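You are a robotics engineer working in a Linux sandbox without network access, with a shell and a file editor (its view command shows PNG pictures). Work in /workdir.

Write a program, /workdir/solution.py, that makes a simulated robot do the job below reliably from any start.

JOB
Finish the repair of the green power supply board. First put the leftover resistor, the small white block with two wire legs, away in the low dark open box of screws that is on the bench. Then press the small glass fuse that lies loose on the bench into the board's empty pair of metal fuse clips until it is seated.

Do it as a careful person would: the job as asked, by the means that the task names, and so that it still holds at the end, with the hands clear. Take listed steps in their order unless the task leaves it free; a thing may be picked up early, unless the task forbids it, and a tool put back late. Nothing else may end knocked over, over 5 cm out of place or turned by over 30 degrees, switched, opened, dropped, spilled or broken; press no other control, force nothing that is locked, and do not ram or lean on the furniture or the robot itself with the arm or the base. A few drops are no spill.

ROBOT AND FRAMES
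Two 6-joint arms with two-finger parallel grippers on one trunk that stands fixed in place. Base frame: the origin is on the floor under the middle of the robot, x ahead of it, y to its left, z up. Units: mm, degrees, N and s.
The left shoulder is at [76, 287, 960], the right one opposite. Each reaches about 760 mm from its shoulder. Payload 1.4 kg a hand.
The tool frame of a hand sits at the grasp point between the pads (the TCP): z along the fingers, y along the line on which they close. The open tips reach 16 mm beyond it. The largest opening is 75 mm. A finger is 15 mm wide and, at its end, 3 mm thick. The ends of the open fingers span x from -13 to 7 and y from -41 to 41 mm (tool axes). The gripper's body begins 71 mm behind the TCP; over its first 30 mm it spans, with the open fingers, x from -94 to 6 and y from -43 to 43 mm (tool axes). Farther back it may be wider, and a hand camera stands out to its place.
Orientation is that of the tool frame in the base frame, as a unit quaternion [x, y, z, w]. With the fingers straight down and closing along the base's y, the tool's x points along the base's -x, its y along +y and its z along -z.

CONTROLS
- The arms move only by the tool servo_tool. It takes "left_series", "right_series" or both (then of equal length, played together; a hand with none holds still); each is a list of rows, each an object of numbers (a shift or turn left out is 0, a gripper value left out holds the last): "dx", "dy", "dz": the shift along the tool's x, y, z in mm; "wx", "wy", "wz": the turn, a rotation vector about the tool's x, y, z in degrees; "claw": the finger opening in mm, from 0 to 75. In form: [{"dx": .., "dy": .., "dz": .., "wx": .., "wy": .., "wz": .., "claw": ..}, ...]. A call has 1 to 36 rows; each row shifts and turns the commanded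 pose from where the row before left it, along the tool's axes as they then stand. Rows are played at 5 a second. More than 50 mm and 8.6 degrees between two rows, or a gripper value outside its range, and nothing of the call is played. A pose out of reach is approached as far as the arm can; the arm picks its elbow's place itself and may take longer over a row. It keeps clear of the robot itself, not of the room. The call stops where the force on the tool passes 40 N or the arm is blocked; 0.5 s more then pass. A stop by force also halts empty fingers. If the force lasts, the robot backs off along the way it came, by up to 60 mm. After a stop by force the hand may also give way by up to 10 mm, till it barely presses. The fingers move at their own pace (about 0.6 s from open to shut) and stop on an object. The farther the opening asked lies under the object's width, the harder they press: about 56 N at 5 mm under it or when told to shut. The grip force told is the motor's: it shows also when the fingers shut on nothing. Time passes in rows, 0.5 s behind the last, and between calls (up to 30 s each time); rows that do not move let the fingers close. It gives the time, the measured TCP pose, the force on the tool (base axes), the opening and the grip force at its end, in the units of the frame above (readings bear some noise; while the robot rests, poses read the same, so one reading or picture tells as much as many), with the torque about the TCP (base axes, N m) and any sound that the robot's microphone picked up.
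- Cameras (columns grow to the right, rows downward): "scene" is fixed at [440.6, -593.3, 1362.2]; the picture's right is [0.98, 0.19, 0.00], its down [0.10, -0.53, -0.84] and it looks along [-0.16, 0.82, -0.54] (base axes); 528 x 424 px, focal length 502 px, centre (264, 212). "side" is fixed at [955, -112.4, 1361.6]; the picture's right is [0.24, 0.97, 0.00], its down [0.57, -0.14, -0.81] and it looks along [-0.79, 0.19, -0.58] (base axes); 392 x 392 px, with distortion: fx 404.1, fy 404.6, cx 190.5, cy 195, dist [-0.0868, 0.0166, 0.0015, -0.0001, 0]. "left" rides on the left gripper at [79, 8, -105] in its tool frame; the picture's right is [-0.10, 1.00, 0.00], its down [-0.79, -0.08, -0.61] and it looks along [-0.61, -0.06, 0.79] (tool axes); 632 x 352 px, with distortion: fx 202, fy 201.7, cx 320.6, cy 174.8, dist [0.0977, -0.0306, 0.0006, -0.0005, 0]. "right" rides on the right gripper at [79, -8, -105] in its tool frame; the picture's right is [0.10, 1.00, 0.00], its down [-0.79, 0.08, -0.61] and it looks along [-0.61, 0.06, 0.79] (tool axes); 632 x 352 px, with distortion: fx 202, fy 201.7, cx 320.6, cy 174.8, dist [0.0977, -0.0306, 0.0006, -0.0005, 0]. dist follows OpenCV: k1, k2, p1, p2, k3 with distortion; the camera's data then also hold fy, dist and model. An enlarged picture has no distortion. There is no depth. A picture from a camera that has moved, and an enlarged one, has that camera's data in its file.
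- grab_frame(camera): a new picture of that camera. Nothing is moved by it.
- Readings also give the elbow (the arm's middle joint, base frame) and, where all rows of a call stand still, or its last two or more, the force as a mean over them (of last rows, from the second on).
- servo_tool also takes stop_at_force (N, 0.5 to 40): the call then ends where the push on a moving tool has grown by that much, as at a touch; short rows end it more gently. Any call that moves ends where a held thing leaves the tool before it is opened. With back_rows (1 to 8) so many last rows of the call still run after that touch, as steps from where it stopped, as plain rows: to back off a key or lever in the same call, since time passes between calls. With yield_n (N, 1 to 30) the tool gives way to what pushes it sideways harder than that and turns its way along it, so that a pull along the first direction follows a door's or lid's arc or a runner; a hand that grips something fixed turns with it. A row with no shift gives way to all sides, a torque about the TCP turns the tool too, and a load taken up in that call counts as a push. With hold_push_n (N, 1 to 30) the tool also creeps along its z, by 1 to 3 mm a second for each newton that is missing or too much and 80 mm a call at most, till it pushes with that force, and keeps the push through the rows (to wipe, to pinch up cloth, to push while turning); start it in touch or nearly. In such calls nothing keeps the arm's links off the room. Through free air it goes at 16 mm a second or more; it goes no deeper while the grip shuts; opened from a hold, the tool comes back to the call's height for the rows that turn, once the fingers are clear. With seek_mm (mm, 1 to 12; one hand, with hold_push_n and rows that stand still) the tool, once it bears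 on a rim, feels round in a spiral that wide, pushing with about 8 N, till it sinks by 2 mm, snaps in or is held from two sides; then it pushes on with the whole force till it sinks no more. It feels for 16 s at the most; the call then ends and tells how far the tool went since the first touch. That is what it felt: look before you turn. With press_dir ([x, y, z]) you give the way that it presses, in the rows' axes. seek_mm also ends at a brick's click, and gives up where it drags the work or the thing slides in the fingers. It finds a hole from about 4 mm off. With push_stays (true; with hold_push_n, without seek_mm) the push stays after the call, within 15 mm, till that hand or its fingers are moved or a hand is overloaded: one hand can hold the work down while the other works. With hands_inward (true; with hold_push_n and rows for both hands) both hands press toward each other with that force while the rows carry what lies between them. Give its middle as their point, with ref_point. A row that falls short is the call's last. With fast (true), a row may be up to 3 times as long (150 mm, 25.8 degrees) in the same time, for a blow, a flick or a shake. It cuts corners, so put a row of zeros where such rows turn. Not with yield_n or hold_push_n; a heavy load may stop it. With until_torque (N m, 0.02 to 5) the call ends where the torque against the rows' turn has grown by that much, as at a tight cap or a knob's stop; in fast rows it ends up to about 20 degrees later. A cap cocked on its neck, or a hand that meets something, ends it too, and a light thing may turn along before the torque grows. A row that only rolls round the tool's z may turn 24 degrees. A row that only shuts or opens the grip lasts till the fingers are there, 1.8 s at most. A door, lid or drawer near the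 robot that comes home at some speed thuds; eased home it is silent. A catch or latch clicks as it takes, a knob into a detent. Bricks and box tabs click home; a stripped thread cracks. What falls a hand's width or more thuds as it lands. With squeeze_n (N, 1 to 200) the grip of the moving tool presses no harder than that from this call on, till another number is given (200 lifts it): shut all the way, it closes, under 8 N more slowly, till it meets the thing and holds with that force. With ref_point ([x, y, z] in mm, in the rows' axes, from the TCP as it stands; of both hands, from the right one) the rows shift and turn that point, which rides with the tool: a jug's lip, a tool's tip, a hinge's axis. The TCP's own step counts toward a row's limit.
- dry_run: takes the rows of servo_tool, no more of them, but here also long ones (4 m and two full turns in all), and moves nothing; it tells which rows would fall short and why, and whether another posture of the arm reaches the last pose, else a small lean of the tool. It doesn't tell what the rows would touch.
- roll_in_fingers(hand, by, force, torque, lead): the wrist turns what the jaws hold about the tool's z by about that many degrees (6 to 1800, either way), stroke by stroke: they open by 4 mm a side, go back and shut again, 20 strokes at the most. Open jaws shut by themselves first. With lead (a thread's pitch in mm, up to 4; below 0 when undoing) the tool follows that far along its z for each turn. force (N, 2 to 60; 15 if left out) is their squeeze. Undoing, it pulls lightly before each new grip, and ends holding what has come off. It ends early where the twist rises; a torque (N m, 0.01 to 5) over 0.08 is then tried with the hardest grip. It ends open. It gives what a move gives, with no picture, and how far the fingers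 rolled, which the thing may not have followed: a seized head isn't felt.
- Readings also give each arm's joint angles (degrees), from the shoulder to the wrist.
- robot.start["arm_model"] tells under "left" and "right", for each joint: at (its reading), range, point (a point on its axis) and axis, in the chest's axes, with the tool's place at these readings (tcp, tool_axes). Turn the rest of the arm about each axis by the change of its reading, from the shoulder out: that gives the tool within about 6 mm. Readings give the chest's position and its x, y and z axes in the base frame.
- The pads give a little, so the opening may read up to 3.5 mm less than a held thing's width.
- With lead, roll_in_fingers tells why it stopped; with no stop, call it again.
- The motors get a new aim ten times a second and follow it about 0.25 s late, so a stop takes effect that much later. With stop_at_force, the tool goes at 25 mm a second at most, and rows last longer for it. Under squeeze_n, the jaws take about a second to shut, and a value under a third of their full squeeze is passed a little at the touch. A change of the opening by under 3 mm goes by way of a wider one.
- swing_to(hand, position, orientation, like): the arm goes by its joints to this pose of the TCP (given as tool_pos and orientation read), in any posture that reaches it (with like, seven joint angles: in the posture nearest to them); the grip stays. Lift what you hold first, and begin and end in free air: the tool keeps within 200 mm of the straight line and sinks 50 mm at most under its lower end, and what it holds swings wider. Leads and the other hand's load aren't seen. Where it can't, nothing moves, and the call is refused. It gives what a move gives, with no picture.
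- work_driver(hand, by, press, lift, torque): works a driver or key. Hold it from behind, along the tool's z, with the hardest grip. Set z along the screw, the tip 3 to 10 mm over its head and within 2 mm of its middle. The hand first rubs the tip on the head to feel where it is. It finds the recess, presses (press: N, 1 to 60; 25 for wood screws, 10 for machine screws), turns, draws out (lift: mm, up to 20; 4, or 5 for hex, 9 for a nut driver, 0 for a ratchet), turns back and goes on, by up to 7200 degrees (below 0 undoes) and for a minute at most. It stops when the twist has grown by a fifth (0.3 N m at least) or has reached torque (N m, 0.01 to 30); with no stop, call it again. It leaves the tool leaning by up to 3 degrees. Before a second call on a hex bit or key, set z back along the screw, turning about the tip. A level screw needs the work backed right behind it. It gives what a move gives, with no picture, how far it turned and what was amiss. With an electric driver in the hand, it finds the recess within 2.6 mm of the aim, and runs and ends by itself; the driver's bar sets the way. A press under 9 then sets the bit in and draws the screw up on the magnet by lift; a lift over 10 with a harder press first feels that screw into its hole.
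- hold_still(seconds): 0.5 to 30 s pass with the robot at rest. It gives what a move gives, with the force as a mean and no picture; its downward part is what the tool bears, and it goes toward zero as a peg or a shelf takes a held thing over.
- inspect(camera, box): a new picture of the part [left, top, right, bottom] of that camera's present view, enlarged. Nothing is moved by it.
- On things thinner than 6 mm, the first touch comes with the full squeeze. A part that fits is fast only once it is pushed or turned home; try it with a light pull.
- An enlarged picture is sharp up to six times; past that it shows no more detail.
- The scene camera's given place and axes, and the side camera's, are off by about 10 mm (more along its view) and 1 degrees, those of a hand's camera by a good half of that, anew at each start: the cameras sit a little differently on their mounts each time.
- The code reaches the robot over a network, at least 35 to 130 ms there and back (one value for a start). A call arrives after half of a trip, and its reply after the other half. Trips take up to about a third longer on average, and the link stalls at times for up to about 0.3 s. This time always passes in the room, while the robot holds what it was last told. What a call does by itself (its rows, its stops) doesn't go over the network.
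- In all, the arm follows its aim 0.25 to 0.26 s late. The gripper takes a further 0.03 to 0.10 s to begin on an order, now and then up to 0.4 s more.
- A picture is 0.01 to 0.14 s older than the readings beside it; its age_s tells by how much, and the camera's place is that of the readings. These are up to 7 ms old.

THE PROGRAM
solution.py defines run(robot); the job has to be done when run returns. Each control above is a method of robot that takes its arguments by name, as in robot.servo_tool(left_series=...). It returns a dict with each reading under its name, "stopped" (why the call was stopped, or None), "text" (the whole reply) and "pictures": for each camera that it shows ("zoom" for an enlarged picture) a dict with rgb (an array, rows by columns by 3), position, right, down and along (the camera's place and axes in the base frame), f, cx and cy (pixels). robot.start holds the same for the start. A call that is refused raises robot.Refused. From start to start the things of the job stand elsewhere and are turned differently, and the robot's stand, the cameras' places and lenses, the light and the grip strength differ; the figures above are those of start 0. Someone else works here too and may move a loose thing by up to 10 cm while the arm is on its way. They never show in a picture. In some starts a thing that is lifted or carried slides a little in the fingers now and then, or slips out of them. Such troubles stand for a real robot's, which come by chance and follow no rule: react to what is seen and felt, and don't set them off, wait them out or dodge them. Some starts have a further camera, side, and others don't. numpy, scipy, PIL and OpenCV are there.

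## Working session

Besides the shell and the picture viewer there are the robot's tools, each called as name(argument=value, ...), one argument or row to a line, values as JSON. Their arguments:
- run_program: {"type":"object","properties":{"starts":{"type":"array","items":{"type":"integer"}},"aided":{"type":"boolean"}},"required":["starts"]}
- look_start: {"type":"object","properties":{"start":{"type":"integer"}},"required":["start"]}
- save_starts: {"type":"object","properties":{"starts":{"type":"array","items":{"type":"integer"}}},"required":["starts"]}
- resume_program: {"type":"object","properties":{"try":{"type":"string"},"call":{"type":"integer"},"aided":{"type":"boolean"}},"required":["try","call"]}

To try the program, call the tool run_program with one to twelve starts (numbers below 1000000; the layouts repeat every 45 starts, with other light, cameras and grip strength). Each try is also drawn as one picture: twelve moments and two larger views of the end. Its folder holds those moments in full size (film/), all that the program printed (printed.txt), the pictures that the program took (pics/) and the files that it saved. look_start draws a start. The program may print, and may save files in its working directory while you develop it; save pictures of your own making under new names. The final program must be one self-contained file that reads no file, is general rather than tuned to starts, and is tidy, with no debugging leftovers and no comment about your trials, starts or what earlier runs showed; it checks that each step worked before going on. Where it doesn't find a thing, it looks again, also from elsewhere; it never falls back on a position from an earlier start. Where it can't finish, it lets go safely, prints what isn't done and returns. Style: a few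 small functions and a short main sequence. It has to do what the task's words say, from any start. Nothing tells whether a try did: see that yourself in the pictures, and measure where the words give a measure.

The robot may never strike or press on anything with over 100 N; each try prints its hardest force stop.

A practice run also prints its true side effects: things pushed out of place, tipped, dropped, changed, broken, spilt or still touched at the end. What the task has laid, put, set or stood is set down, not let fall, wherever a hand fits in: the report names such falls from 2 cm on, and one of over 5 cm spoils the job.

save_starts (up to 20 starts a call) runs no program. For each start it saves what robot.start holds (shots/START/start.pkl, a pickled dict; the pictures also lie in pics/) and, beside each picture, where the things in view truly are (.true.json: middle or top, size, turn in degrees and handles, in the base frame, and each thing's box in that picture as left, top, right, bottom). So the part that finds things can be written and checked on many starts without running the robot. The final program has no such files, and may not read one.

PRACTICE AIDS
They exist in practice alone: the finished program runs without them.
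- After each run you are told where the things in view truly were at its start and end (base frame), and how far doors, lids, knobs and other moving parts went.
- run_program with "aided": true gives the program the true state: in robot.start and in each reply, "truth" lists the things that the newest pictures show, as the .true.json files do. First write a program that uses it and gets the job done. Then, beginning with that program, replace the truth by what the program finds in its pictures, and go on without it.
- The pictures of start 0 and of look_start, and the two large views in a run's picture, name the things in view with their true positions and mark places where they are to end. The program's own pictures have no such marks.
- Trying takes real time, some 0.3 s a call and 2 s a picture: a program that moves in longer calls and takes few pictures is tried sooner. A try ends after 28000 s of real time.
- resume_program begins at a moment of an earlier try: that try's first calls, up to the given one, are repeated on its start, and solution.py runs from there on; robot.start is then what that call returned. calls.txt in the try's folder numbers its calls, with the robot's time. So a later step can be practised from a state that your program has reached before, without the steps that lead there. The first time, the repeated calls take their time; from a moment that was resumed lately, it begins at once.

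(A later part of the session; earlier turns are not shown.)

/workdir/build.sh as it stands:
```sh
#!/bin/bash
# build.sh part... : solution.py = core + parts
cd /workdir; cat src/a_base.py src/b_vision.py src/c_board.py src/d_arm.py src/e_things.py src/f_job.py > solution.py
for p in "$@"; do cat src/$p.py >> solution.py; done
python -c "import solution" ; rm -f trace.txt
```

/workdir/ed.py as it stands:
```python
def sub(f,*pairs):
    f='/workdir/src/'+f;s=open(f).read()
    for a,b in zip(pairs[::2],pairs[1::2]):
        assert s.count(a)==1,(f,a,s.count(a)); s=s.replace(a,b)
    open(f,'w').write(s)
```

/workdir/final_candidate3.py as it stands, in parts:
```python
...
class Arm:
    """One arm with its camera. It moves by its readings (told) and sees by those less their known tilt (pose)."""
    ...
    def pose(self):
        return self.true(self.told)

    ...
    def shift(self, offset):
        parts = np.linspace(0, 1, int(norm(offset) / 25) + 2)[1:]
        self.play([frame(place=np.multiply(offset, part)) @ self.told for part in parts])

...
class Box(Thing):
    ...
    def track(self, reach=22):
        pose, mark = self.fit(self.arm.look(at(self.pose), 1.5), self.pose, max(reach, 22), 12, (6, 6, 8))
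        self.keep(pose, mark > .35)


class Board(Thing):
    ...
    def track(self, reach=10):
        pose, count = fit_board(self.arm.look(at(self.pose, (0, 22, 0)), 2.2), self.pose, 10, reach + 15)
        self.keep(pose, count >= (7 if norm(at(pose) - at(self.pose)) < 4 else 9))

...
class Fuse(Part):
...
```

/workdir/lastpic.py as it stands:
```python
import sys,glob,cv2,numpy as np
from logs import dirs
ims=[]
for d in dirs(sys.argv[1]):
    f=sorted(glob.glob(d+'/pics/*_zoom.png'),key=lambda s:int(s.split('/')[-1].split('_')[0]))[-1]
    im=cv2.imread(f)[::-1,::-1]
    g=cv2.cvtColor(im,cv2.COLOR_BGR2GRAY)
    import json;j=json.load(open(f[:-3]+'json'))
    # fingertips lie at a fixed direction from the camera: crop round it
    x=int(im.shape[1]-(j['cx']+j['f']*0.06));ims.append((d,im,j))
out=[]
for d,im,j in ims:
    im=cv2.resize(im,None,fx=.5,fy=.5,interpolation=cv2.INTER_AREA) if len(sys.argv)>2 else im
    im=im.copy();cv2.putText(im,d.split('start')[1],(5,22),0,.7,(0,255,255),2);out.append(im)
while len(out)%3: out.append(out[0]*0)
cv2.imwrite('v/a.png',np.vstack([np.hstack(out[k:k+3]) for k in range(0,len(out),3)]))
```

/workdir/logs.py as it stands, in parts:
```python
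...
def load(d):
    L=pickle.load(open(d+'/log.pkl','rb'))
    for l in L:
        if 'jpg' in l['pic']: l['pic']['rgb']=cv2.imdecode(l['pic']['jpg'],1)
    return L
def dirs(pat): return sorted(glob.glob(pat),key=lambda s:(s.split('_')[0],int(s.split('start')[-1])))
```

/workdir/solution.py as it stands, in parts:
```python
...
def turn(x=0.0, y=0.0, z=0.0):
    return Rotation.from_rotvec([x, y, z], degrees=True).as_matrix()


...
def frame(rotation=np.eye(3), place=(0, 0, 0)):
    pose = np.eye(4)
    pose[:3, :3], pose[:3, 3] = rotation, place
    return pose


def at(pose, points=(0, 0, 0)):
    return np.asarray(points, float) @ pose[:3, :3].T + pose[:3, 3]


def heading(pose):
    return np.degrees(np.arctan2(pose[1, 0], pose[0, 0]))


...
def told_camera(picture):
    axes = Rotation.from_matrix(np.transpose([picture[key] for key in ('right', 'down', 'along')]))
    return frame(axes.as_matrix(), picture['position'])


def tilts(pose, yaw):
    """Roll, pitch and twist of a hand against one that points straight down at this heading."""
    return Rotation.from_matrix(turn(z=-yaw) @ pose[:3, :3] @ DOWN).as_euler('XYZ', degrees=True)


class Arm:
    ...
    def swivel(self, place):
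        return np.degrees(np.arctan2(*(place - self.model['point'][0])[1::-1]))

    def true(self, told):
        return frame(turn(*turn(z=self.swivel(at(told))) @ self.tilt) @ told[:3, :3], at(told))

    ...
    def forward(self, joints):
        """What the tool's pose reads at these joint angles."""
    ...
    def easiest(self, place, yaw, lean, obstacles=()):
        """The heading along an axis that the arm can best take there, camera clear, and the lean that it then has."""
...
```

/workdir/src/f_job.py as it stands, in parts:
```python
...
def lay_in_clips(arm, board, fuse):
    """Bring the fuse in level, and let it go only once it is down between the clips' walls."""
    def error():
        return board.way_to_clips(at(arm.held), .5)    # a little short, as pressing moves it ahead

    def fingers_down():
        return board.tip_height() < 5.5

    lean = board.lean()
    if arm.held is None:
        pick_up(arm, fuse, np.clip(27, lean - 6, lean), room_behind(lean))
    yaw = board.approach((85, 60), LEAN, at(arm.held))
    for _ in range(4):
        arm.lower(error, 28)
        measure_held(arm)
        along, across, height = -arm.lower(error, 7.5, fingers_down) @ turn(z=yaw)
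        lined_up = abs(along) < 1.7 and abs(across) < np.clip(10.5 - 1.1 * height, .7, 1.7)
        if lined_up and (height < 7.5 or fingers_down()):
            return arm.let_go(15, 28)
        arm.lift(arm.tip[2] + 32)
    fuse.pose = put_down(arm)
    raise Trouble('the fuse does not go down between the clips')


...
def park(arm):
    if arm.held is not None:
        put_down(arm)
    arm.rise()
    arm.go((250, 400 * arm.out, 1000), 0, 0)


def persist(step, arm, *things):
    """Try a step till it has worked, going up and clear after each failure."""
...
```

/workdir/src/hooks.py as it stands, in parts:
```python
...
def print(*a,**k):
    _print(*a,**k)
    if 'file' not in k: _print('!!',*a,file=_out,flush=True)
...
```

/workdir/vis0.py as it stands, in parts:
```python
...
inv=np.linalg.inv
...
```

```bash
cd /workdir && cmp solution.py final_candidate3.py && echo same; python lastpic.py 'runs/068_*' half; cat fz.py; cat src/hooks.py; cat logs.py; ls runs/068_start361/pics | head -4; cat runs/068_start361/pics/$(ls runs/068_start361/pics | grep zoom.json | head -1)
```

```text
same
import pickle,sys,glob
from logs import dirs
for d in dirs(sys.argv[1]):
    try: L=pickle.load(open(d+'/log.pkl','rb'))
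    except Exception as e: continue
    last=None;o='== '+d[5:]
    for i,l in enumerate(L):
        t=[t for t in l['truth'] if 'fuse' in t['name']]
        if t and l['cam']=='right':
            t=t[0];k=t['tilt']
            if last is None or abs(k-last)>3: o+=' | #%d %s z%d t%d'%(i,l['tag'].split('.')[-2 if '.' in l['tag'] and 'track' in l['tag'] else -1][:10],t['centre'][2],t['tilt']);last=k
    print(o)


import pickle, sys, time, traceback
np.set_printoptions(precision=1, suppress=True, linewidth=200)
LOG=[];TRUTH={};ARM=[None]
_out=open('trace.txt','w')
def say(*a):
    print(*a,file=_out,flush=True)
def where(k=2):
    f=sys._getframe(k);n=[]
    while f and f.f_code.co_name not in('run','persist','_run'):
        if f.f_code.co_name not in ('error','<listcomp>','play','look','move','way_to_clips','<lambda>'): n.append(f.f_code.co_name)
        f=f.f_back
    return '.'.join(n[::-1][-3:])
_read=Arm.read
def read(self,reply):
    self.reply=reply;self.F=np.array(reply[self.side+'_ft_force'])
    for t in reply.get('truth') or []: TRUTH[t['name']]=t
    return _read(self,reply)
Arm.read=read
class Spy:
    def __init__(s,r): s.r=r
    def __getattr__(s,n): return getattr(s.r,n)
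    def inspect(s,**k): s.last=s.r.inspect(**k);return s.last
_look=Arm.look
def look(self,point,zoom):
    if not isinstance(self.robot,Spy): self.robot=Spy(self.robot)
    v=_look(self,point,zoom);r=self.robot.last;ARM[0]=self
    for t in r.get('truth') or []: TRUTH[t['name']]=t
    if 'heard' in r['text']: say('INSPECT HEARD',r['text'][-200:])
    pic=dict(r['pictures']['zoom']);pic['jpg']=cv2.imencode('.png',pic.pop('rgb'))[1]
    LOG.append(dict(tag=where()+'_'+self.side[0],cam=self.side,pic=pic,pose=self.pose,camera=v.camera,w=self.opening,truth=[t for t in r.get('truth') or [] if any(k in t['name'] for k in('fuse','resistor','screws','supply'))],zoom=zoom,point=point,clock=self.reply['clock'],held=self.held,tilt=self.tilt.copy(),fits=[]))
    say('  look',len(LOG)-1,LOG[-1]['tag'],np.array(point),zoom,[(t['name'][-5:],t['centre'],t['yaw'],t['tilt']) for t in LOG[-1]['truth']])
    return v
Arm.look=look
_play=Arm.play
def play(self,poses,claw=None,**o):
    p0=at(self.told)
    try: _play(self,poses,claw,**o)
    finally:
        r=self.reply;o.pop('press_dir',0)
        extra=[l for l in r['text'].split('\n') if not l.startswith(('left_','right_','chest','clock','truth')) and 'joints allow' not in l and l.strip()]
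        say('t%.1f'%r['clock'],self.side[0],where(),'d',at(poses[-1])-p0,'got',at(self.told)-p0,'tip',self.tip,'F',self.F,'w',self.opening,o or '',('STOP '+r['stopped']) if r['stopped'] else '',' '.join(extra)[:300])
Arm.play=play
_fit=View.fit
def fit(self,model,guess,*a):
    p,m=_fit(self,model,guess,*a);name=[k for k,v in globals().items() if v is model] or ['FINGER']
    LOG[-1]['fits'].append((name[0],guess,a,p,m))
    say('   #%d'%(len(LOG)-1),name[0],'%.2f'%m,at(p),'yaw %.1f'%heading(p),'moved',at(p)-at(guess),'tool',at(inv(ARM[0].pose)@p))
    return p,m
View.fit=fit
_fb=fit_board
def fit_board(view,guess,*a):
    p,n=_fb(view,guess,*a);A=ARM[0];rel=inv(p)@A.pose
    LOG[-1]['fits'].append(('BOARD',guess,a,p,n))
    say('   #%d'%(len(LOG)-1),'BOARD',n,at(p),'yaw %.1f'%heading(p),'tip',at(rel,TIP),'tilts',tilts(rel,nearest(0,heading(rel@frame(DOWN)))  if abs(heading(rel@frame(DOWN)))<90 else 180),*(('fuse',at(rel@A.held),(rel@A.held)[1:3,0]*57.3) if A.held is not None else ()))
    return p,n
_print=print
def print(*a,**k):
    _print(*a,**k)
    if 'file' not in k: _print('!!',*a,file=_out,flush=True)
_run=run
def run(robot):
    try: _run(robot)
    except Exception: print(traceback.format_exc()[-600:])
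    finally: pickle.dump(LOG,open('log.pkl','wb'))
import pickle,glob,cv2,re,numpy as np
def load(d):
    L=pickle.load(open(d+'/log.pkl','rb'))
    for l in L:
        if 'jpg' in l['pic']: l['pic']['rgb']=cv2.imdecode(l['pic']['jpg'],1)
    return L
def dirs(pat): return sorted(glob.glob(pat),key=lambda s:(s.split('_')[0],int(s.split('start')[-1])))
000_left.json
000_left.png
000_right.json
000_right.png
{"position": [333.6, 437.3, 1010.0], "right": [0.098, 0.9952, 0.0039], "down": [0.7889, -0.08, 0.6094], "along": [0.6068, -0.0566, -0.7929], "f": 810.9, "cx": 321.6, "cy": 271.5, "age_s": 0.02}
```

View /workdir/v/a.png

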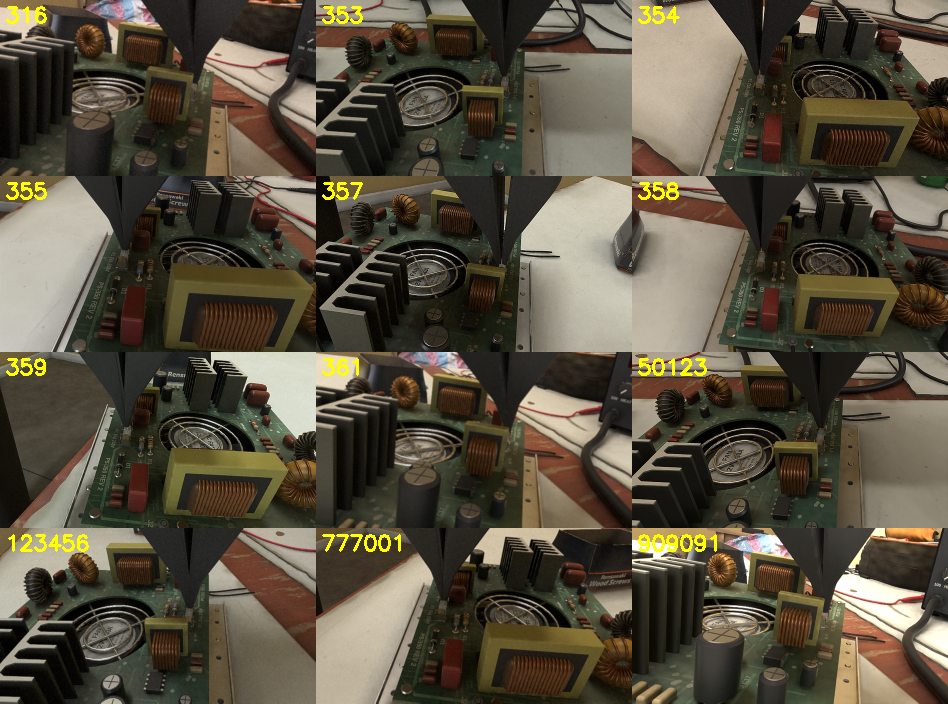

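```bash
cd /workdir && cat > tl.py <<'E'
import pickle,sys,numpy as np
from logs import dirs
import solution as S
# per lay-in: hand roll/lean at the pick and at the release, true fuse tilt, snap or not
for pat in sys.argv[1:]:
  for d in dirs(pat):
    try: L=pickle.load(open(d+'/log.pkl','rb'))
    except Exception: continue
    L=[l for l in L if l['cam']=='right']
    def rl(l):
        p=l['pose'];y=S.heading(p@S.frame(S.DOWN));t=S.tilts(p,y);return t[0],-t[1],y
    def ft(l):
        t=[t for t in l['truth'] if 'fuse' in t['name']];return (t[0]['tilt'],t[0]['centre'][2]) if t else None
    out=[];pick=None
    for i,l in enumerate(L[:-1]):
        n=L[i+1]
        if l['held'] is None and n['held'] is not None: pick=l
        if l['held'] is not None and n['held'] is None and 'lay_in' in l['tag']+'lay_in' and pick is not None and 'lower' in l['tag']:
            j=i
            while j>0 and ft(L[j]) is None and L[j]['held'] is not None: j-=1
            k=i+1
            while k<len(L) and L[k]['held'] is None and 'take' not in L[k]['tag'] and 'approach' not in L[k]['tag']: k+=1
            after=[ft(x) for x in L[i+1:k] if ft(x)]
            out.append('pick r%.0f l%.0f | rel r%.0f l%.0f y%.0f | true %s after %s %s'%(*rl(pick)[:2],*rl(l),ft(L[j]),after[:1]+after[-1:],'SNAP' if k==len(L) else 'no'))
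    for o in out[:3]:
        if 'no' in o[-3:] or abs(float(o.split('rel r')[1].split()[0]))>4 or float(o.split('rel r')[1].split()[1][1:])>30: print(d[5:],o)
E
python tl.py 'runs/055_*' 'runs/056_*' 'runs/057_*' 'runs/058_*' 'runs/064_*' 2>&1 | cut -c1-190 | head -50
```

```text
055_start0 pick r-1 l23 | rel r-0 l23 y37 | true (0, 821.0) after [(0, 819.0), (0, 819.0)] no
055_start0 pick r-0 l23 | rel r-0 l23 y37 | true (1, 822.0) after [(0, 819.0), (10, 819.0)] no
055_start0 pick r-0 l24 | rel r-0 l23 y37 | true (45, 821.0) after [(45, 819.0), (45, 819.0)] no
055_start30 pick r-1 l23 | rel r-1 l23 y78 | true (8, 822.0) after [(0, 819.0), (0, 819.0)] no
056_start46 pick r-1 l31 | rel r-7 l41 y56 | true (10, 821.0) after [(0, 819.0), (0, 819.0)] no
056_start46 pick r-1 l32 | rel r-7 l40 y56 | true (11, 822.0) after [(0, 819.0), (0, 819.0)] SNAP
056_start57 pick r-1 l27 | rel r-16 l30 y105 | true (11, 820.0) after [(0, 819.0), (0, 819.0)] SNAP
056_start68 pick r-1 l28 | rel r-8 l33 y84 | true (7, 821.0) after [(0, 819.0), (0, 819.0)] SNAP
056_start70 pick r-1 l27 | rel r-13 l31 y94 | true (9, 822.0) after [(16, 820.0), (16, 820.0)] SNAP
056_start79 pick r-1 l28 | rel r-19 l28 y116 | true (17, 822.0) after [(0, 819.0), (0, 819.0)] SNAP
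057_start91 pick r-1 l32 | rel r-6 l40 y56 | true (10, 822.0) after [(0, 819.0), (0, 819.0)] no
057_start91 pick r0 l32 | rel r-7 l41 y56 | true (10, 822.0) after [(0, 819.0), (0, 819.0)] SNAP
057_start96 pick r-1 l27 | rel r6 l30 y-17 | true (4, 823.0) after [(21, 820.0), (19, 819.0)] SNAP
057_start97 pick r-2 l25 | rel r-10 l25 y117 | true (7, 821.0) after [(0, 819.0), (0, 819.0)] SNAP
057_start102 pick r-2 l27 | rel r-15 l29 y105 | true (11, 820.0) after [(0, 819.0), (0, 819.0)] SNAP
057_start113 pick r-2 l27 | rel r-7 l33 y83 | true (7, 822.0) after [(0, 819.0), (0, 819.0)] SNAP
057_start115 pick r-1 l28 | rel r-13 l31 y94 | true (2, 822.0) after [(0, 819.0), (0, 819.0)] SNAP
057_start124 pick r-0 l27 | rel r-18 l28 y116 | true (14, 822.0) after [(0, 819.0), (0, 819.0)] SNAP
```

```bash
cd /workdir && cat > tu.py <<'E'
import sys,glob,json,numpy as np
import solution as S
from logs import dirs
# unaided: read hand roll/lean at the lowest looks near the clips and on the bench
for d in dirs(sys.argv[1]):
    st=json.load(open(d+'/pics/000_right.json'))
    fs=sorted(glob.glob(d+'/pics/*_zoom.json'),key=lambda s:int(s.split('/')[-1].split('_')[0]))
    R=np.array([[.10,1,0],[-.79,.08,-.61],[-.61,.06,.79]]).T
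    M=S.frame(S.Rotation.from_matrix(R).as_matrix(),(79,-8,-105))
    rows=[]
    for f in fs:
        p=S.told_camera(json.load(open(f)))@S.inv(M);tip=S.at(p,S.TIP);y=S.heading(p@S.frame(S.DOWN));t=S.tilts(p,y)
        rows.append((int(f.split('/')[-1].split('_')[0]),*tip,t[0],-t[1],y))
    r=np.array(rows);print(d,len(r))
    low=[i for i in range(1,len(r)-1) if r[i,3]<r[i+1,3]-6 and r[i,3]<835 and r[i,2]<0]
    for i in low[:int(sys.argv[2])]: print('  #%d tip %.0f %.0f %.0f roll %.0f lean %.0f yaw %.0f'%tuple(r[i]))
E
python tu.py 'runs/068_start361' 14; python tu.py 'runs/068_start909091' 16; python tu.py 'runs/068_start355' 14
```

```text
runs/068_start361 183
  #157 tip 489 -189 779 roll 3 lean 31 yaw 85
  #190 tip 487 -185 779 roll 2 lean 31 yaw 85
  #236 tip 629 -37 816 roll -6 lean 40 yaw 54
  #262 tip 630 -38 824 roll -6 lean 40 yaw 54
  #289 tip 629 -38 820 roll -7 lean 41 yaw 55
  #328 tip 630 -38 816 roll -3 lean 42 yaw 53
  #376 tip 440 -435 778 roll 1 lean 31 yaw 24
  #404 tip 441 -434 778 roll 1 lean 31 yaw 25
  #450 tip 630 -40 817 roll -6 lean 40 yaw 54
runs/068_start909091 2082
  #161 tip 486 -187 779 roll 1 lean 32 yaw 86
  #190 tip 487 -184 779 roll 2 lean 32 yaw 86
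  #241 tip 630 -38 816 roll -5 lean 41 yaw 55
  #267 tip 628 -39 820 roll -5 lean 40 yaw 55
  #291 tip 629 -39 823 roll -5 lean 41 yaw 55
  #329 tip 631 -39 815 roll -3 lean 42 yaw 54
  #354 tip 630 -38 815 roll -3 lean 42 yaw 54
  #401 tip 445 -430 778 roll 1 lean 32 yaw 24
  #426 tip 447 -428 778 roll 2 lean 32 yaw 24
  #478 tip 633 -38 817 roll -9 lean 43 yaw 56
  #515 tip 629 -39 816 roll -5 lean 40 yaw 55
  #536 tip 626 -38 820 roll -4 lean 39 yaw 54
  #557 tip 627 -41 822 roll -4 lean 40 yaw 54
  #582 tip 628 -39 820 roll -4 lean 40 yaw 54
  #616 tip 630 -40 815 roll -3 lean 42 yaw 53
  #661 tip 448 -423 781 roll -0 lean 1 yaw -65
runs/068_start355 230
  #153 tip 444 -176 782 roll -3 lean 25 yaw 95
  #181 tip 444 -179 782 roll -3 lean 25 yaw 95
  #494 tip 445 -431 783 roll -2 lean 27 yaw 27
  #521 tip 442 -434 782 roll -1 lean 27 yaw 26
```

```bash
cd /workdir && cp -r src old6 && python - <<'E'
import ed
ed.sub('f_job.py',"np.clip(27, lean - 6, lean)","np.clip(27, lean - LESS, lean + 2)")
E
cat > src/x12.py <<'E'

LESS = -1
def run(robot):
    left, right = Arm(robot, 'left'), Arm(robot, 'right')
    for arm in (left, right):
        if arm.pose[2, 3] < 950:
            arm.shift((-60, 0, 70))
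    park(right); park(left)
    persist(calibrate, right)
    board, fuse = Board(right), Fuse(right)
    persist(lay_in_clips, right, board, fuse)
    print('RESULT', persist(press_home, right, board))
    board.track()
    park(right)
E
./build.sh x12 hooks
```

```text
(no output)
```

run_program(
  starts=[1,46,91,226,271,316,361,909091],
  aided=true,
)

```text
start 1: the program ran to its end; ended at 121 s after 173 calls; force stops 0; side effects: none; picture: runs/069_start1/film.png
truly, at the start (base frame, mm): power resistor middle [424.0, 61.0, 784.0], turned 142.0 degrees; box of wood screws middle [579.0, 188.0, 806.0], turned -82.0 degrees; power supply board middle [587.0, -22.0, 813.0], turned 55.0 degrees; glass fuse middle [490.0, -180.0, 783.0], turned -90.0 degrees; fan rotor middle [582.0, -18.0, 797.0], turned to -0.0 degrees (shut 0.0, open 360.0)
truly, at the end (base frame, mm): power resistor middle [424.0, 61.0, 784.0], turned 142.0 degrees; box of wood screws middle [579.0, 188.0, 806.0], turned -82.0 degrees; power supply board middle [587.0, -22.0, 813.0], turned 55.0 degrees
truly, parts that move: fan rotor turns from 0 (shut) to 360 (open) degrees: -0 at the start, -0 to -0 on the way, 0 at the end; right bench drawer slides from 0 (shut) to 300 (open) mm: 0 at the start, 0 to 0 on the way, 0 at the end; iron heat knob turns from 0 (shut) to 270 (open) degrees: 0 at the start, 0 to 0 on the way, 0 at the end; air flow knob turns from 0 (shut) to 270 (open) degrees: 135 at the start, 135 to 135 on the way, 135 at the end; air heat knob turns from 0 (shut) to 270 (open) degrees: 0 at the start, 0 to 0 on the way, 0 at the end; air switch turns from -12 (shut) to 12 (open) degrees: -12 at the start, -12 to -12 on the way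, -12 at the end
Trying again, as the fuse is not where it was.
RESULT True

start 46: the program ran to its end; ended at 292 s after 417 calls; force stops 0; side effects: none; picture: runs/069_start46/film.png
truly, at the start (base frame, mm): power resistor middle [424.0, 61.0, 784.0], turned 142.0 degrees; box of wood screws middle [579.0, 188.0, 806.0], turned -82.0 degrees; power supply board middle [587.0, -22.0, 813.0], turned 55.0 degrees; fan rotor middle [582.0, -18.0, 797.0], turned to -0.0 degrees (shut 0.0, open 360.0)
truly, at the end (base frame, mm): power resistor middle [424.0, 61.0, 784.0], turned 142.0 degrees; box of wood screws middle [579.0, 188.0, 806.0], turned -82.0 degrees; power supply board middle [586.0, -22.0, 813.0], turned 55.0 degrees
truly, parts that move: fan rotor turns from 0 (shut) to 360 (open) degrees: -0 at the start, -0.2 to 0.1 on the way, -0.2 at the end; right bench drawer slides from 0 (shut) to 300 (open) mm: 0 at the start, 0 to 0 on the way, 0 at the end; iron heat knob turns from 0 (shut) to 270 (open) degrees: 0 at the start, 0 to 0 on the way, 0 at the end; air flow knob turns from 0 (shut) to 270 (open) degrees: 135 at the start, 135 to 135 on the way, 135 at the end; air heat knob turns from 0 (shut) to 270 (open) degrees: 0 at the start, 0 to 0 on the way, 0 at the end; alcohol spray bottle trigger turns from 0 (shut) to 20 (open) degrees: -0 at the start, -0 to -0 on the way, -0 at the end; air switch turns from -12 (shut) to 12 (open) degrees: -12 at the start, -12 to -12 on the way, -12 at the end
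Trying again, as the fuse is not where it was.
Trying again, as the fingers do not get round the fuse.
RESULT False

start 91: the program ran to its end; ended at 204 s after 310 calls; force stops 0; side effects: none; picture: runs/069_start91/film.png
truly, at the start (base frame, mm): power resistor middle [424.0, 61.0, 784.0], turned 142.0 degrees; box of wood screws middle [579.0, 188.0, 806.0], turned -82.0 degrees; power supply board middle [587.0, -22.0, 813.0], turned 55.0 degrees; fan rotor middle [582.0, -18.0, 797.0], turned to -0.0 degrees (shut 0.0, open 360.0)
truly, at the end (base frame, mm): power resistor middle [424.0, 61.0, 784.0], turned 142.0 degrees; box of wood screws middle [579.0, 188.0, 806.0], turned -82.0 degrees; power supply board middle [587.0, -22.0, 813.0], turned 55.0 degrees
truly, parts that move: fan rotor turns from 0 (shut) to 360 (open) degrees: -0 at the start, -0 to -0 on the way, -0 at the end; right bench drawer slides from 0 (shut) to 300 (open) mm: 0 at the start, 0 to 0 on the way, 0 at the end; iron heat knob turns from 0 (shut) to 270 (open) degrees: 0 at the start, 0 to 0 on the way, 0 at the end; air flow knob turns from 0 (shut) to 270 (open) degrees: 135 at the start, 135 to 135 on the way, 135 at the end; air heat knob turns from 0 (shut) to 270 (open) degrees: 0 at the start, 0 to 0 on the way, 0 at the end; alcohol spray bottle trigger turns from 0 (shut) to 20 (open) degrees: -0 at the start, -0 to -0 on the way, -0 at the end; air switch turns from -12 (shut) to 12 (open) degrees: -12 at the start, -12 to -12 on the way, -12 at the end
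Trying again, as the fuse is not where it was.
Trying again, as the fuse is not where it was.
RESULT False

start 226: the program ran to its end; ended at 489 s after 699 calls; force stops 0; side effects: none; picture: runs/069_start226/film.png
truly, at the start (base frame, mm): power resistor middle [424.0, 61.0, 784.0], turned 142.0 degrees; box of wood screws middle [579.0, 188.0, 806.0], turned -82.0 degrees; power supply board middle [587.0, -22.0, 813.0], turned 55.0 degrees; glass fuse middle [490.0, -180.0, 783.0], turned -90.0 degrees; fan rotor middle [582.0, -18.0, 797.0], turned to -0.0 degrees (shut 0.0, open 360.0)
truly, at the end (base frame, mm): power resistor middle [424.0, 61.0, 784.0], turned 142.0 degrees; box of wood screws middle [579.0, 188.0, 806.0], turned -82.0 degrees; power supply board middle [587.0, -22.0, 813.0], turned 55.0 degrees; glass fuse middle [451.0, -431.0, 783.0], turned -154.0 degrees; right bench drawer middle [581.0, -375.0, 666.0], slid to 0.0 (shut 0.0, open 300.0); charging plug middle [769.0, -398.0, 784.0], turned -165.0 degrees; mobile phone middle [790.0, -475.0, 784.0], turned -165.0 degrees; paint brush middle [780.0, -645.0, 787.0], turned -2.0 degrees; iron cord middle [802.0, -211.0, 788.0]; fan rotor middle [582.0, -18.0, 797.0], turned to 0.0 degrees (shut 0.0, open 360.0)
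truly, parts that move: fan rotor turns from 0 (shut) to 360 (open) degrees: -0 at the start, -0 to -0 on the way, 0 at the end; right bench drawer slides from 0 (shut) to 300 (open) mm: 0 at the start, 0 to 0 on the way, 0 at the end; iron heat knob turns from 0 (shut) to 270 (open) degrees: 0 at the start, 0 to 0 on the way, 0 at the end; air flow knob turns from 0 (shut) to 270 (open) degrees: 135 at the start, 135 to 135 on the way, 135 at the end; air heat knob turns from 0 (shut) to 270 (open) degrees: 0 at the start, 0 to 0 on the way, 0 at the end; alcohol spray bottle trigger turns from 0 (shut) to 20 (open) degrees: -0 at the start, -0 to -0 on the way, -0 at the end; air switch turns from -12 (shut) to 12 (open) degrees: -12 at the start, -12 to -12 on the way, -12 at the end
Trying again, as the fuse is not where it was.
Trying again, as the fuse does not go down between the clips.
Trying again, as the fuse is not where it was.
Trying again, as the fuse is not where it was.
 pick_up
    along, across, _ = set_down(3)
                       ~~~~~~~~^^^
  File "solution.py", line 682, in set_down
    arm.lower(error, gap)
    ~~~~~~~~~^^^^^^^^^^^^
  File "solution.py", line 511, in lower
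    miss = error()
  File "solution.py", line 678, in error
    part.track(reach)
    ~~~~~~~~~~^^^^^^^
  File "solution.py", line 635, in track
    self.keep(pose, mark > .2 and not hidden)
    ~~~~~~~~~^^^^^^^^^^^^^^^^^^^^^^^^^^^^^^^^
  File "solution.py", line 551, in keep
    raise Trouble(f'the {self.NAME} is not where it was')
<run_path>.Trouble: the fuse is not where it was

start 271: the program ran to its end; ended at 127 s after 197 calls; force stops 0; side effects: none; picture: runs/069_start271/film.png
truly, at the start (base frame, mm): power resistor middle [424.0, 61.0, 784.0], turned 142.0 degrees; box of wood screws middle [579.0, 188.0, 806.0], turned -82.0 degrees; power supply board middle [587.0, -22.0, 813.0], turned 55.0 degrees; glass fuse middle [490.0, -180.0, 783.0], turned -90.0 degrees; fan rotor middle [582.0, -18.0, 797.0], turned to -0.0 degrees (shut 0.0, open 360.0)
truly, at the end (base frame, mm): power resistor middle [424.0, 61.0, 784.0], turned 142.0 degrees; box of wood screws middle [579.0, 188.0, 806.0], turned -82.0 degrees; power supply board middle [587.0, -22.0, 813.0], turned 55.0 degrees
truly, parts that move: fan rotor turns from 0 (shut) to 360 (open) degrees: -0 at the start, -0 to -0 on the way, -0 at the end; right bench drawer slides from 0 (shut) to 300 (open) mm: 0 at the start, 0 to 0 on the way, 0 at the end; iron heat knob turns from 0 (shut) to 270 (open) degrees: 0 at the start, 0 to 0 on the way, 0 at the end; air flow knob turns from 0 (shut) to 270 (open) degrees: 135 at the start, 135 to 135 on the way, 135 at the end; air heat knob turns from 0 (shut) to 270 (open) degrees: 0 at the start, 0 to 0 on the way, 0 at the end; alcohol spray bottle trigger turns from 0 (shut) to 20 (open) degrees: -0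 at the start, -0 to -0 on the way, -0 at the end; air switch turns from -12 (shut) to 12 (open) degrees: -12 at the start, -12 to -12 on the way, -12 at the end
RESULT True

start 316: the program ran to its end; ended at 141 s after 200 calls; force stops 0; side effects: none; picture: runs/069_start316/film.png
truly, at the start (base frame, mm): power resistor middle [424.0, 61.0, 784.0], turned 142.0 degrees; box of wood screws middle [579.0, 188.0, 806.0], turned -82.0 degrees; power supply board middle [587.0, -22.0, 813.0], turned 55.0 degrees; fan rotor middle [582.0, -18.0, 797.0], turned to -0.0 degrees (shut 0.0, open 360.0)
truly, at the end (base frame, mm): power resistor middle [424.0, 61.0, 784.0], turned 142.0 degrees; box of wood screws middle [579.0, 188.0, 806.0], turned -82.0 degrees; power supply board middle [587.0, -22.0, 813.0], turned 55.0 degrees
truly, parts that move: fan rotor turns from 0 (shut) to 360 (open) degrees: -0 at the start, -0 to -0 on the way, 0 at the end; right bench drawer slides from 0 (shut) to 300 (open) mm: 0 at the start, 0 to 0 on the way, 0 at the end; iron heat knob turns from 0 (shut) to 270 (open) degrees: 0 at the start, 0 to 0 on the way, 0 at the end; air flow knob turns from 0 (shut) to 270 (open) degrees: 135 at the start, 135 to 135 on the way, 135 at the end; air heat knob turns from 0 (shut) to 270 (open) degrees: 0 at the start, 0 to 0 on the way, 0 at the end; alcohol spray bottle trigger turns from 0 (shut) to 20 (open) degrees: -0 at the start, -0 to -0 on the way, -0 at the end
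RESULT False

start 361: the program ran to its end; ended at 492 s after 760 calls; force stops 0; side effects: none; picture: runs/069_start361/film.png
truly, at the start (base frame, mm): power resistor middle [424.0, 61.0, 784.0], turned 142.0 degrees; box of wood screws middle [579.0, 188.0, 806.0], turned -82.0 degrees; power supply board middle [587.0, -22.0, 813.0], turned 55.0 degrees; fan rotor middle [582.0, -18.0, 797.0], turned to -0.0 degrees (shut 0.0, open 360.0)
truly, at the end (base frame, mm): power resistor middle [424.0, 61.0, 784.0], turned 142.0 degrees; box of wood screws middle [579.0, 188.0, 806.0], turned -82.0 degrees; power supply board middle [587.0, -22.0, 813.0], turned 55.0 degrees; glass fuse middle [446.0, -432.0, 783.0], turned -153.0 degrees; right bench drawer middle [581.0, -375.0, 666.0], slid to 0.0 (shut 0.0, open 300.0); charging plug middle [769.0, -398.0, 784.0], turned -165.0 degrees; mobile phone middle [790.0, -475.0, 784.0], turned -165.0 degrees; paint brush middle [780.0, -645.0, 787.0], turned -2.0 degrees; iron cord middle [802.0, -211.0, 788.0]; fan rotor middle [582.0, -18.0, 797.0], turned to -0.0 degrees (shut 0.0, open 360.0)
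truly, parts that move: fan rotor turns from 0 (shut) to 360 (open) degrees: -0 at the start, -0 to -0 on the way, -0 at the end; right bench drawer slides from 0 (shut) to 300 (open) mm: 0 at the start, 0 to 0 on the way, 0 at the end; air flow knob turns from 0 (shut) to 270 (open) degrees: 135 at the start, 135 to 135 on the way, 135 at the end; iron heat knob turns from 0 (shut) to 270 (open) degrees: 0 at the start, 0 to 0 on the way, 0 at the end; alcohol spray bottle trigger turns from 0 (shut) to 20 (open) degrees: -0 at the start, -0 to -0 on the way, -0 at the end; air heat knob turns from 0 (shut) to 270 (open) degrees: 0 at the start, 0 to 0 on the way, 0 at the end; air switch turns from -12 (shut) to 12 (open) degrees: -12 at the start, -12 to -12 on the way, -12 at the end
Trying again, as the fuse does not go down between the clips.
Trying again, as the fuse is not where it was.
Trying again, as the fuse is not where it was.
Trying again, as the fingers do not get round the fuse.
t)
         ~~~~^^^^^^^
  File "solution.py", line 885, in run
    persist(lay_in_clips, right, board, fuse)
    ~~~~~~~^^^^^^^^^^^^^^^^^^^^^^^^^^^^^^^^^^
  File "solution.py", line 850, in persist
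    return step(arm, *things)
  File "solution.py", line 764, in lay_in_clips
    pick_up(arm, fuse, np.clip(27, lean - LESS, lean + 2), room_behind(lean))
    ~~~~~~~^^^^^^^^^^^^^^^^^^^^^^^^^^^^^^^^^^^^^^^^^^^^^^^^^^^^^^^^^^^^^^^^^^
  File "solution.py", line 700, in pick_up
    raise Trouble(f'the fingers do not get round the {part.NAME}')
<run_path>.Trouble: the fingers do not get round the fuse

start 909091: the program ran to its end; ended at 324 s after 485 calls; force stops 0; side effects: none; picture: runs/069_start909091/film.png
truly, at the start (base frame, mm): power resistor middle [424.0, 61.0, 784.0], turned 142.0 degrees; box of wood screws middle [579.0, 188.0, 806.0], turned -82.0 degrees; power supply board middle [587.0, -22.0, 813.0], turned 55.0 degrees; fan rotor middle [582.0, -18.0, 797.0], turned to -0.0 degrees (shut 0.0, open 360.0)
truly, at the end (base frame, mm): power resistor middle [424.0, 61.0, 784.0], turned 142.0 degrees; box of wood screws middle [579.0, 188.0, 806.0], turned -82.0 degrees; power supply board middle [587.0, -22.0, 813.0], turned 55.0 degrees
truly, parts that move: fan rotor turns from 0 (shut) to 360 (open) degrees: -0 at the start, -0 to -0 on the way, 0 at the end; right bench drawer slides from 0 (shut) to 300 (open) mm: 0 at the start, 0 to 0 on the way, 0 at the end; alcohol spray bottle trigger turns from 0 (shut) to 20 (open) degrees: -0 at the start, -0 to -0 on the way, -0 at the end; air heat knob turns from 0 (shut) to 270 (open) degrees: 0 at the start, 0 to 0 on the way, 0 at the end; left bench drawer slides from 0 (shut) to 300 (open) mm: 0 at the start, 0 to 0 on the way, 0 at the end
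Trying again, as the fuse is not where it was.
Trying again, as the fuse is not where it was.
RESULT False
```

```bash
cd /workdir && cp old6/f_job.py src/f_job.py && ./build.sh && cmp solution.py final_candidate3.py && echo restored; python tl.py 'runs/069_*' | cut -c1-170; cat rel5.py; python fz.py 'runs/069_*' | cut -c1-260
```

```text
restored
069_start1 pick r-3 l40 | rel r-8 l41 y56 | true (7, 821.0) after [(0, 819.0), (0, 819.0)] SNAP
069_start46 pick r-1 l39 | rel r-8 l41 y56 | true (7, 825.0) after [(21, 820.0), (0, 817.0)] SNAP
069_start91 pick r-2 l39 | rel r-8 l41 y56 | true (24, 820.0) after [(25, 820.0), (11, 819.0)] SNAP
069_start226 pick r-1 l40 | rel r-10 l43 y57 | true (7, 825.0) after [] no
069_start271 pick r-1 l39 | rel r-8 l42 y55 | true (10, 821.0) after [(0, 819.0), (0, 819.0)] SNAP
069_start316 pick r-1 l39 | rel r-8 l41 y56 | true (3, 825.0) after [(46, 819.0), (50, 819.0)] SNAP
069_start361 pick r-1 l39 | rel r-8 l42 y56 | true (8, 824.0) after [] no
069_start909091 pick r-0 l39 | rel r-8 l41 y56 | true (10, 825.0) after [(0, 819.0), (0, 819.0)] SNAP
import sys,re,numpy as np
from logs import dirs
rows=[]
for pat in sys.argv[1:]:
  for d in dirs(pat):
    T=open(d+'/trace.txt').read().split('\n')
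    ptip=[];B=None;cur=[];true=None;state=0;after=None
    def flush(snap):
        global cur
        if len(cur)>3:
            a=np.array(cur[-8:]);s=-np.sign(np.median(ptip[-6:])) if ptip else 1 # +1: hand heads +x
            err=(a[:,0]-a[:,2]).mean()*s
            print(d[5:],'head %+d'%s,'lean %.0f'%a[-1,6],'meas %.1f'%(a[-1,2]*s),'true-meas %.1f'%err,'dz %.1f'%(a[:,7]-a[:,8]).mean(),'tip %.1f z %.1f'%(a[-1,4]*s,a[-1,5]),'after %.1f'%(after[0]*s if after is not None else 99),'tilt',a[-1,9],snap)
            rows.append((s,a[-1,2]*s,err,after[0]*s if after is not None else np.nan,snap=='snap',(a[:,7]-a[:,8]).mean()))
        cur=[]
    for t in T:
        if t.strip().startswith('look'):
            g=lambda n:re.search(r"\('%s', \[([^]]*)\], ([-\d.]+), (\d+)"%n,t)
            if g('board'): B=g('board').groups()
            true=None
            if g(' fuse') and B:
                f=g(' fuse').groups();y=np.radians(float(B[1]));dv=np.array(eval(f[0]))-eval(B[0])
                true=np.r_[np.array([[np.cos(y),np.sin(y)],[-np.sin(y),np.cos(y)]])@dv[:2]-(14.1,-43.9),eval(f[0])[2]-814.6,float(f[2])]
                if 'press_home' in t and state==1: after=true;state=2
            lay='lay_in_clips' in t
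        m=re.search(r'BOARD .*tip \[(.*?)\] tilts \[(.*?)\] fuse \[(.*?)\]',t)
        if m and true is not None and lay:
            tip,ti,fu=(np.array(x.split(),float) for x in m.groups())
            cur.append((true[0],true[1],fu[0],fu[1],tip[0],tip[2],-ti[1],true[2],fu[2],true[3]));state=1;after=None
        m=re.search(r'BOARD .*tip \[(.*?)\]',t)
        if m and state==2: ptip.append(float(m[1].split()[0]))
        if 'heard: snap' in t: flush('snap')
        if 'did not snap' in t: flush('----')
r=np.array(rows)
for s in(1,-1):
    k=r[:,0]==s;print(s,k.sum(),'meas',r[k,1].mean().round(2),r[k,1].std().round(2),'err',r[k,2].mean().round(2),r[k,2].std().round(2),'after',np.nanmean(r[k,3]).round(2),np.nanstd(r[k,3]).round(2))
print(np.corrcoef(r[:,2],r[:,5])[0,1],np.polyfit(r[:,5],r[:,2],1))
== 069_start1 | #0 calibrate_ z783 t0 | #50 approach z915 t7 | #70 lower z819 t0
== 069_start46 | #2 search_r z783 t0 | #132 approach z915 t8 | #168 lower z820 t21 | #183 track_r z817 t0
== 069_start91 | #2 search_r z783 t0 | #98 approach z913 t25 | #124 lower z819 t10
== 069_start226 | #0 calibrate_ z783 t0 | #105 approach z911 t6 | #173 approach z783 t0
== 069_start271 | #0 calibrate_ z783 t0 | #54 approach z917 t11 | #76 lower z819 t0
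== 069_start316 | #2 search_r z783 t0 | #31 approach z918 t4 | #69 lower z819 t46 | #89 track_r z819 t50
== 069_start361 | #2 search_r z783 t0 | #31 approach z917 t11 | #44 lower z835 t7 | #106 approach z783 t0
== 069_start909091 | #2 search_r z783 t0 | #169 approach z915 t11 | #188 lower z819 t0
```

```bash
cd /workdir && cat > reach.py <<'E'
import pickle,numpy as np,sys
import solution as S
from scipy.optimize import least_squares
class R: pass
r=R();r.start=pickle.load(open('shots/1/start.pkl','rb'))
arm=S.Arm(r,'right')
B={1:(587,-22,55),12:(532,-33,95),23:(516,0,80),25:(556,-58,92),34:(518,6,107),28:(584,-54,-9),6:(478,40,163),40:(537,68,-91),3:(440,13,146),2:(485,24,32),41:(536,-91,118),33:(497,-57,64),15:(477,25,-10),19:(527,-53,-8),7:(475,-9,112),35:(556,-38,-139),38:(505,-7,-7),0:(459,-29,40)}
def solve(self,place,yaw,lean,k,most):
    def misfit(j):
        pose=self.true(self.forward(j));t=S.tilts(pose,yaw)
        return np.r_[S.at(pose,S.TIP)-place,(t+(0,lean,0))*(.3,.2,1),k*max(0,-t[1]-max(lean,most))]
    low,high=(self.model['range'][self.JOINTS]+(5,-5)).T
    low[2],sw=self.LEAST_ELBOW,self.swivel(place)
    w=np.clip((sw-yaw+180)%360-180,-100,100)
    res=least_squares(misfit,[-self.out*sw,50,60,55,90,-self.out*w],bounds=(low,high),max_nfev=60)
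    p=self.true(self.forward(res.x));t=S.tilts(p,yaw)
    return t,S.at(p,S.TIP)-place,res.x
for n,(x,y,a) in B.items():
    c=np.r_[np.array([x,y])+S.turn(z=a)[:2,:2]@(14.1,-43.9),819]
    yaw,lean=arm.easiest(c-(0,0,4),a,23)
    o='%2d yaw %4.0f d %.0f lean() %.0f'%(n,(yaw+180)%360-180,np.hypot(c[0]-60,c[1]+300),lean)
    for k,m in((0,30),(.5,30),(1,30),(1,28)):
        t,e,j=solve(arm,c,yaw,23,k,m);o+=' | r%3.0f l%3.0f t%2.0f e%.1f'%(t[0],-t[1],t[2],np.linalg.norm(e))
    print(o)
E
python reach.py; grep -n "BOARD" runs/069_start271/trace.txt | sed -n '1p;8p;16p;22p' | cut -c1-200
```

```text
 1 yaw   55 d 629 lean() 38 | r -4 l 38 t 0 e0.2 | r-10 l 34 t 0 e0.4 | r-14 l 32 t 0 e0.6 | r-16 l 30 t 0 e0.7
12 yaw   95 d 588 lean() 30 | r -9 l 30 t 0 e0.2 | r -9 l 30 t 0 e0.2 | r -9 l 30 t 0 e0.2 | r-10 l 28 t 0 e0.2
23 yaw   80 d 588 lean() 30 | r -4 l 31 t 0 e0.1 | r -4 l 30 t 0 e0.1 | r -5 l 30 t 0 e0.1 | r -6 l 28 t 0 e0.2
25 yaw   92 d 598 lean() 31 | r-11 l 32 t 0 e0.2 | r-12 l 30 t 0 e0.3 | r-12 l 30 t 0 e0.3 | r-12 l 28 t 0 e0.3
34 yaw  107 d 597 lean() 29 | r-14 l 29 t 0 e0.3 | r-14 l 29 t 0 e0.3 | r-14 l 29 t 0 e0.3 | r-14 l 28 t 0 e0.3
28 yaw   -9 d 568 lean() 24 | r  0 l 24 t-0 e0.0 | r  0 l 24 t-0 e0.0 | r  0 l 24 t-0 e0.0 | r  0 l 24 t-0 e0.0
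 6 yaw  -17 d 569 lean() 28 | r  4 l 28 t-0 e0.1 | r  4 l 28 t-0 e0.1 | r  4 l 28 t-0 e0.1 | r  4 l 28 t-0 e0.1
40 yaw   89 d 560 lean() 25 | r -1 l 25 t 0 e0.0 | r -1 l 25 t 0 e0.0 | r -1 l 25 t 0 e0.0 | r -1 l 25 t 0 e0.0
 3 yaw  -34 d 531 lean() 23 | r  1 l 23 t-0 e0.0 | r  1 l 23 t-0 e0.0 | r  1 l 23 t-0 e0.0 | r  1 l 23 t-0 e0.0
 2 yaw   32 d 546 lean() 23 | r  0 l 23 t 0 e0.0 | r  0 l 23 t 0 e0.0 | r  0 l 23 t 0 e0.0 | r  0 l 23 t 0 e0.0
41 yaw  -62 d 563 lean() 22 | r 10 l 22 t-0 e0.2 | r 10 l 22 t-0 e0.2 | r 10 l 22 t-0 e0.2 | r 10 l 22 t-0 e0.2
33 yaw   64 d 537 lean() 23 | r -0 l 23 t 0 e0.0 | r -0 l 23 t 0 e0.0 | r -0 l 23 t 0 e0.0 | r -0 l 23 t 0 e0.0
15 yaw  -10 d 507 lean() 23 | r  0 l 23 t-0 e0.0 | r  0 l 23 t-0 e0.0 | r  0 l 23 t-0 e0.0 | r  0 l 23 t-0 e0.0
19 yaw   -8 d 516 lean() 23 | r -0 l 23 t 0 e0.0 | r -0 l 23 t 0 e0.0 | r -0 l 23 t 0 e0.0 | r -0 l 23 t 0 e0.0
 7 yaw  112 d 553 lean() 25 | r -6 l 25 t 0 e0.1 | r -6 l 25 t 0 e0.1 | r -6 l 25 t 0 e0.1 | r -6 l 25 t 0 e0.1
35 yaw   41 d 539 lean() 23 | r -0 l 23 t-0 e0.0 | r -0 l 23 t-0 e0.0 | r -0 l 23 t-0 e0.0 | r -0 l 23 t-0 e0.0
38 yaw   -7 d 517 lean() 23 | r -0 l 23 t 0 e0.0 | r -0 l 23 t 0 e0.0 | r -0 l 23 t 0 e0.0 | r -0 l 23 t 0 e0.0
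 0 yaw   40 d 503 lean() 23 | r  0 l 23 t 0 e0.0 | r  0 l 23 t 0 e0.0 | r  0 l 23 t 0 e0.0 | r  0 l 23 t 0 e0.0
12:   #3 BOARD 24 [628.3 -60.5 808.1] yaw 50.6 tip [-160.8  196.1  154.4] tilts [ -3.2  -6.8 -50.5]
201:   #60 BOARD 17 [629.6 -36.5 811.4] yaw 51.5 tip [ 1.8  0.8 37.8] tilts [ -6.4 -40.9  -0.3] fuse [ 1.8  1.  39.8] [-0.  2.]
226:   #69 BOARD 13 [629.7 -36.  811.3] yaw 51.6 tip [-0.1 -1.4 18.9] tilts [ -6.8 -41.1  -0.6] fuse [-0.3 -1.  20.9] [-0.2  2.2]
244:   #75 BOARD 8 [629.5 -35.7 811.3] yaw 51.7 tip [ 0.3 -0.2  4.2] tilts [ -6.9 -41.5  -0.5] fuse [0.1 0.1 6.2] [-0.1  2.6]
```

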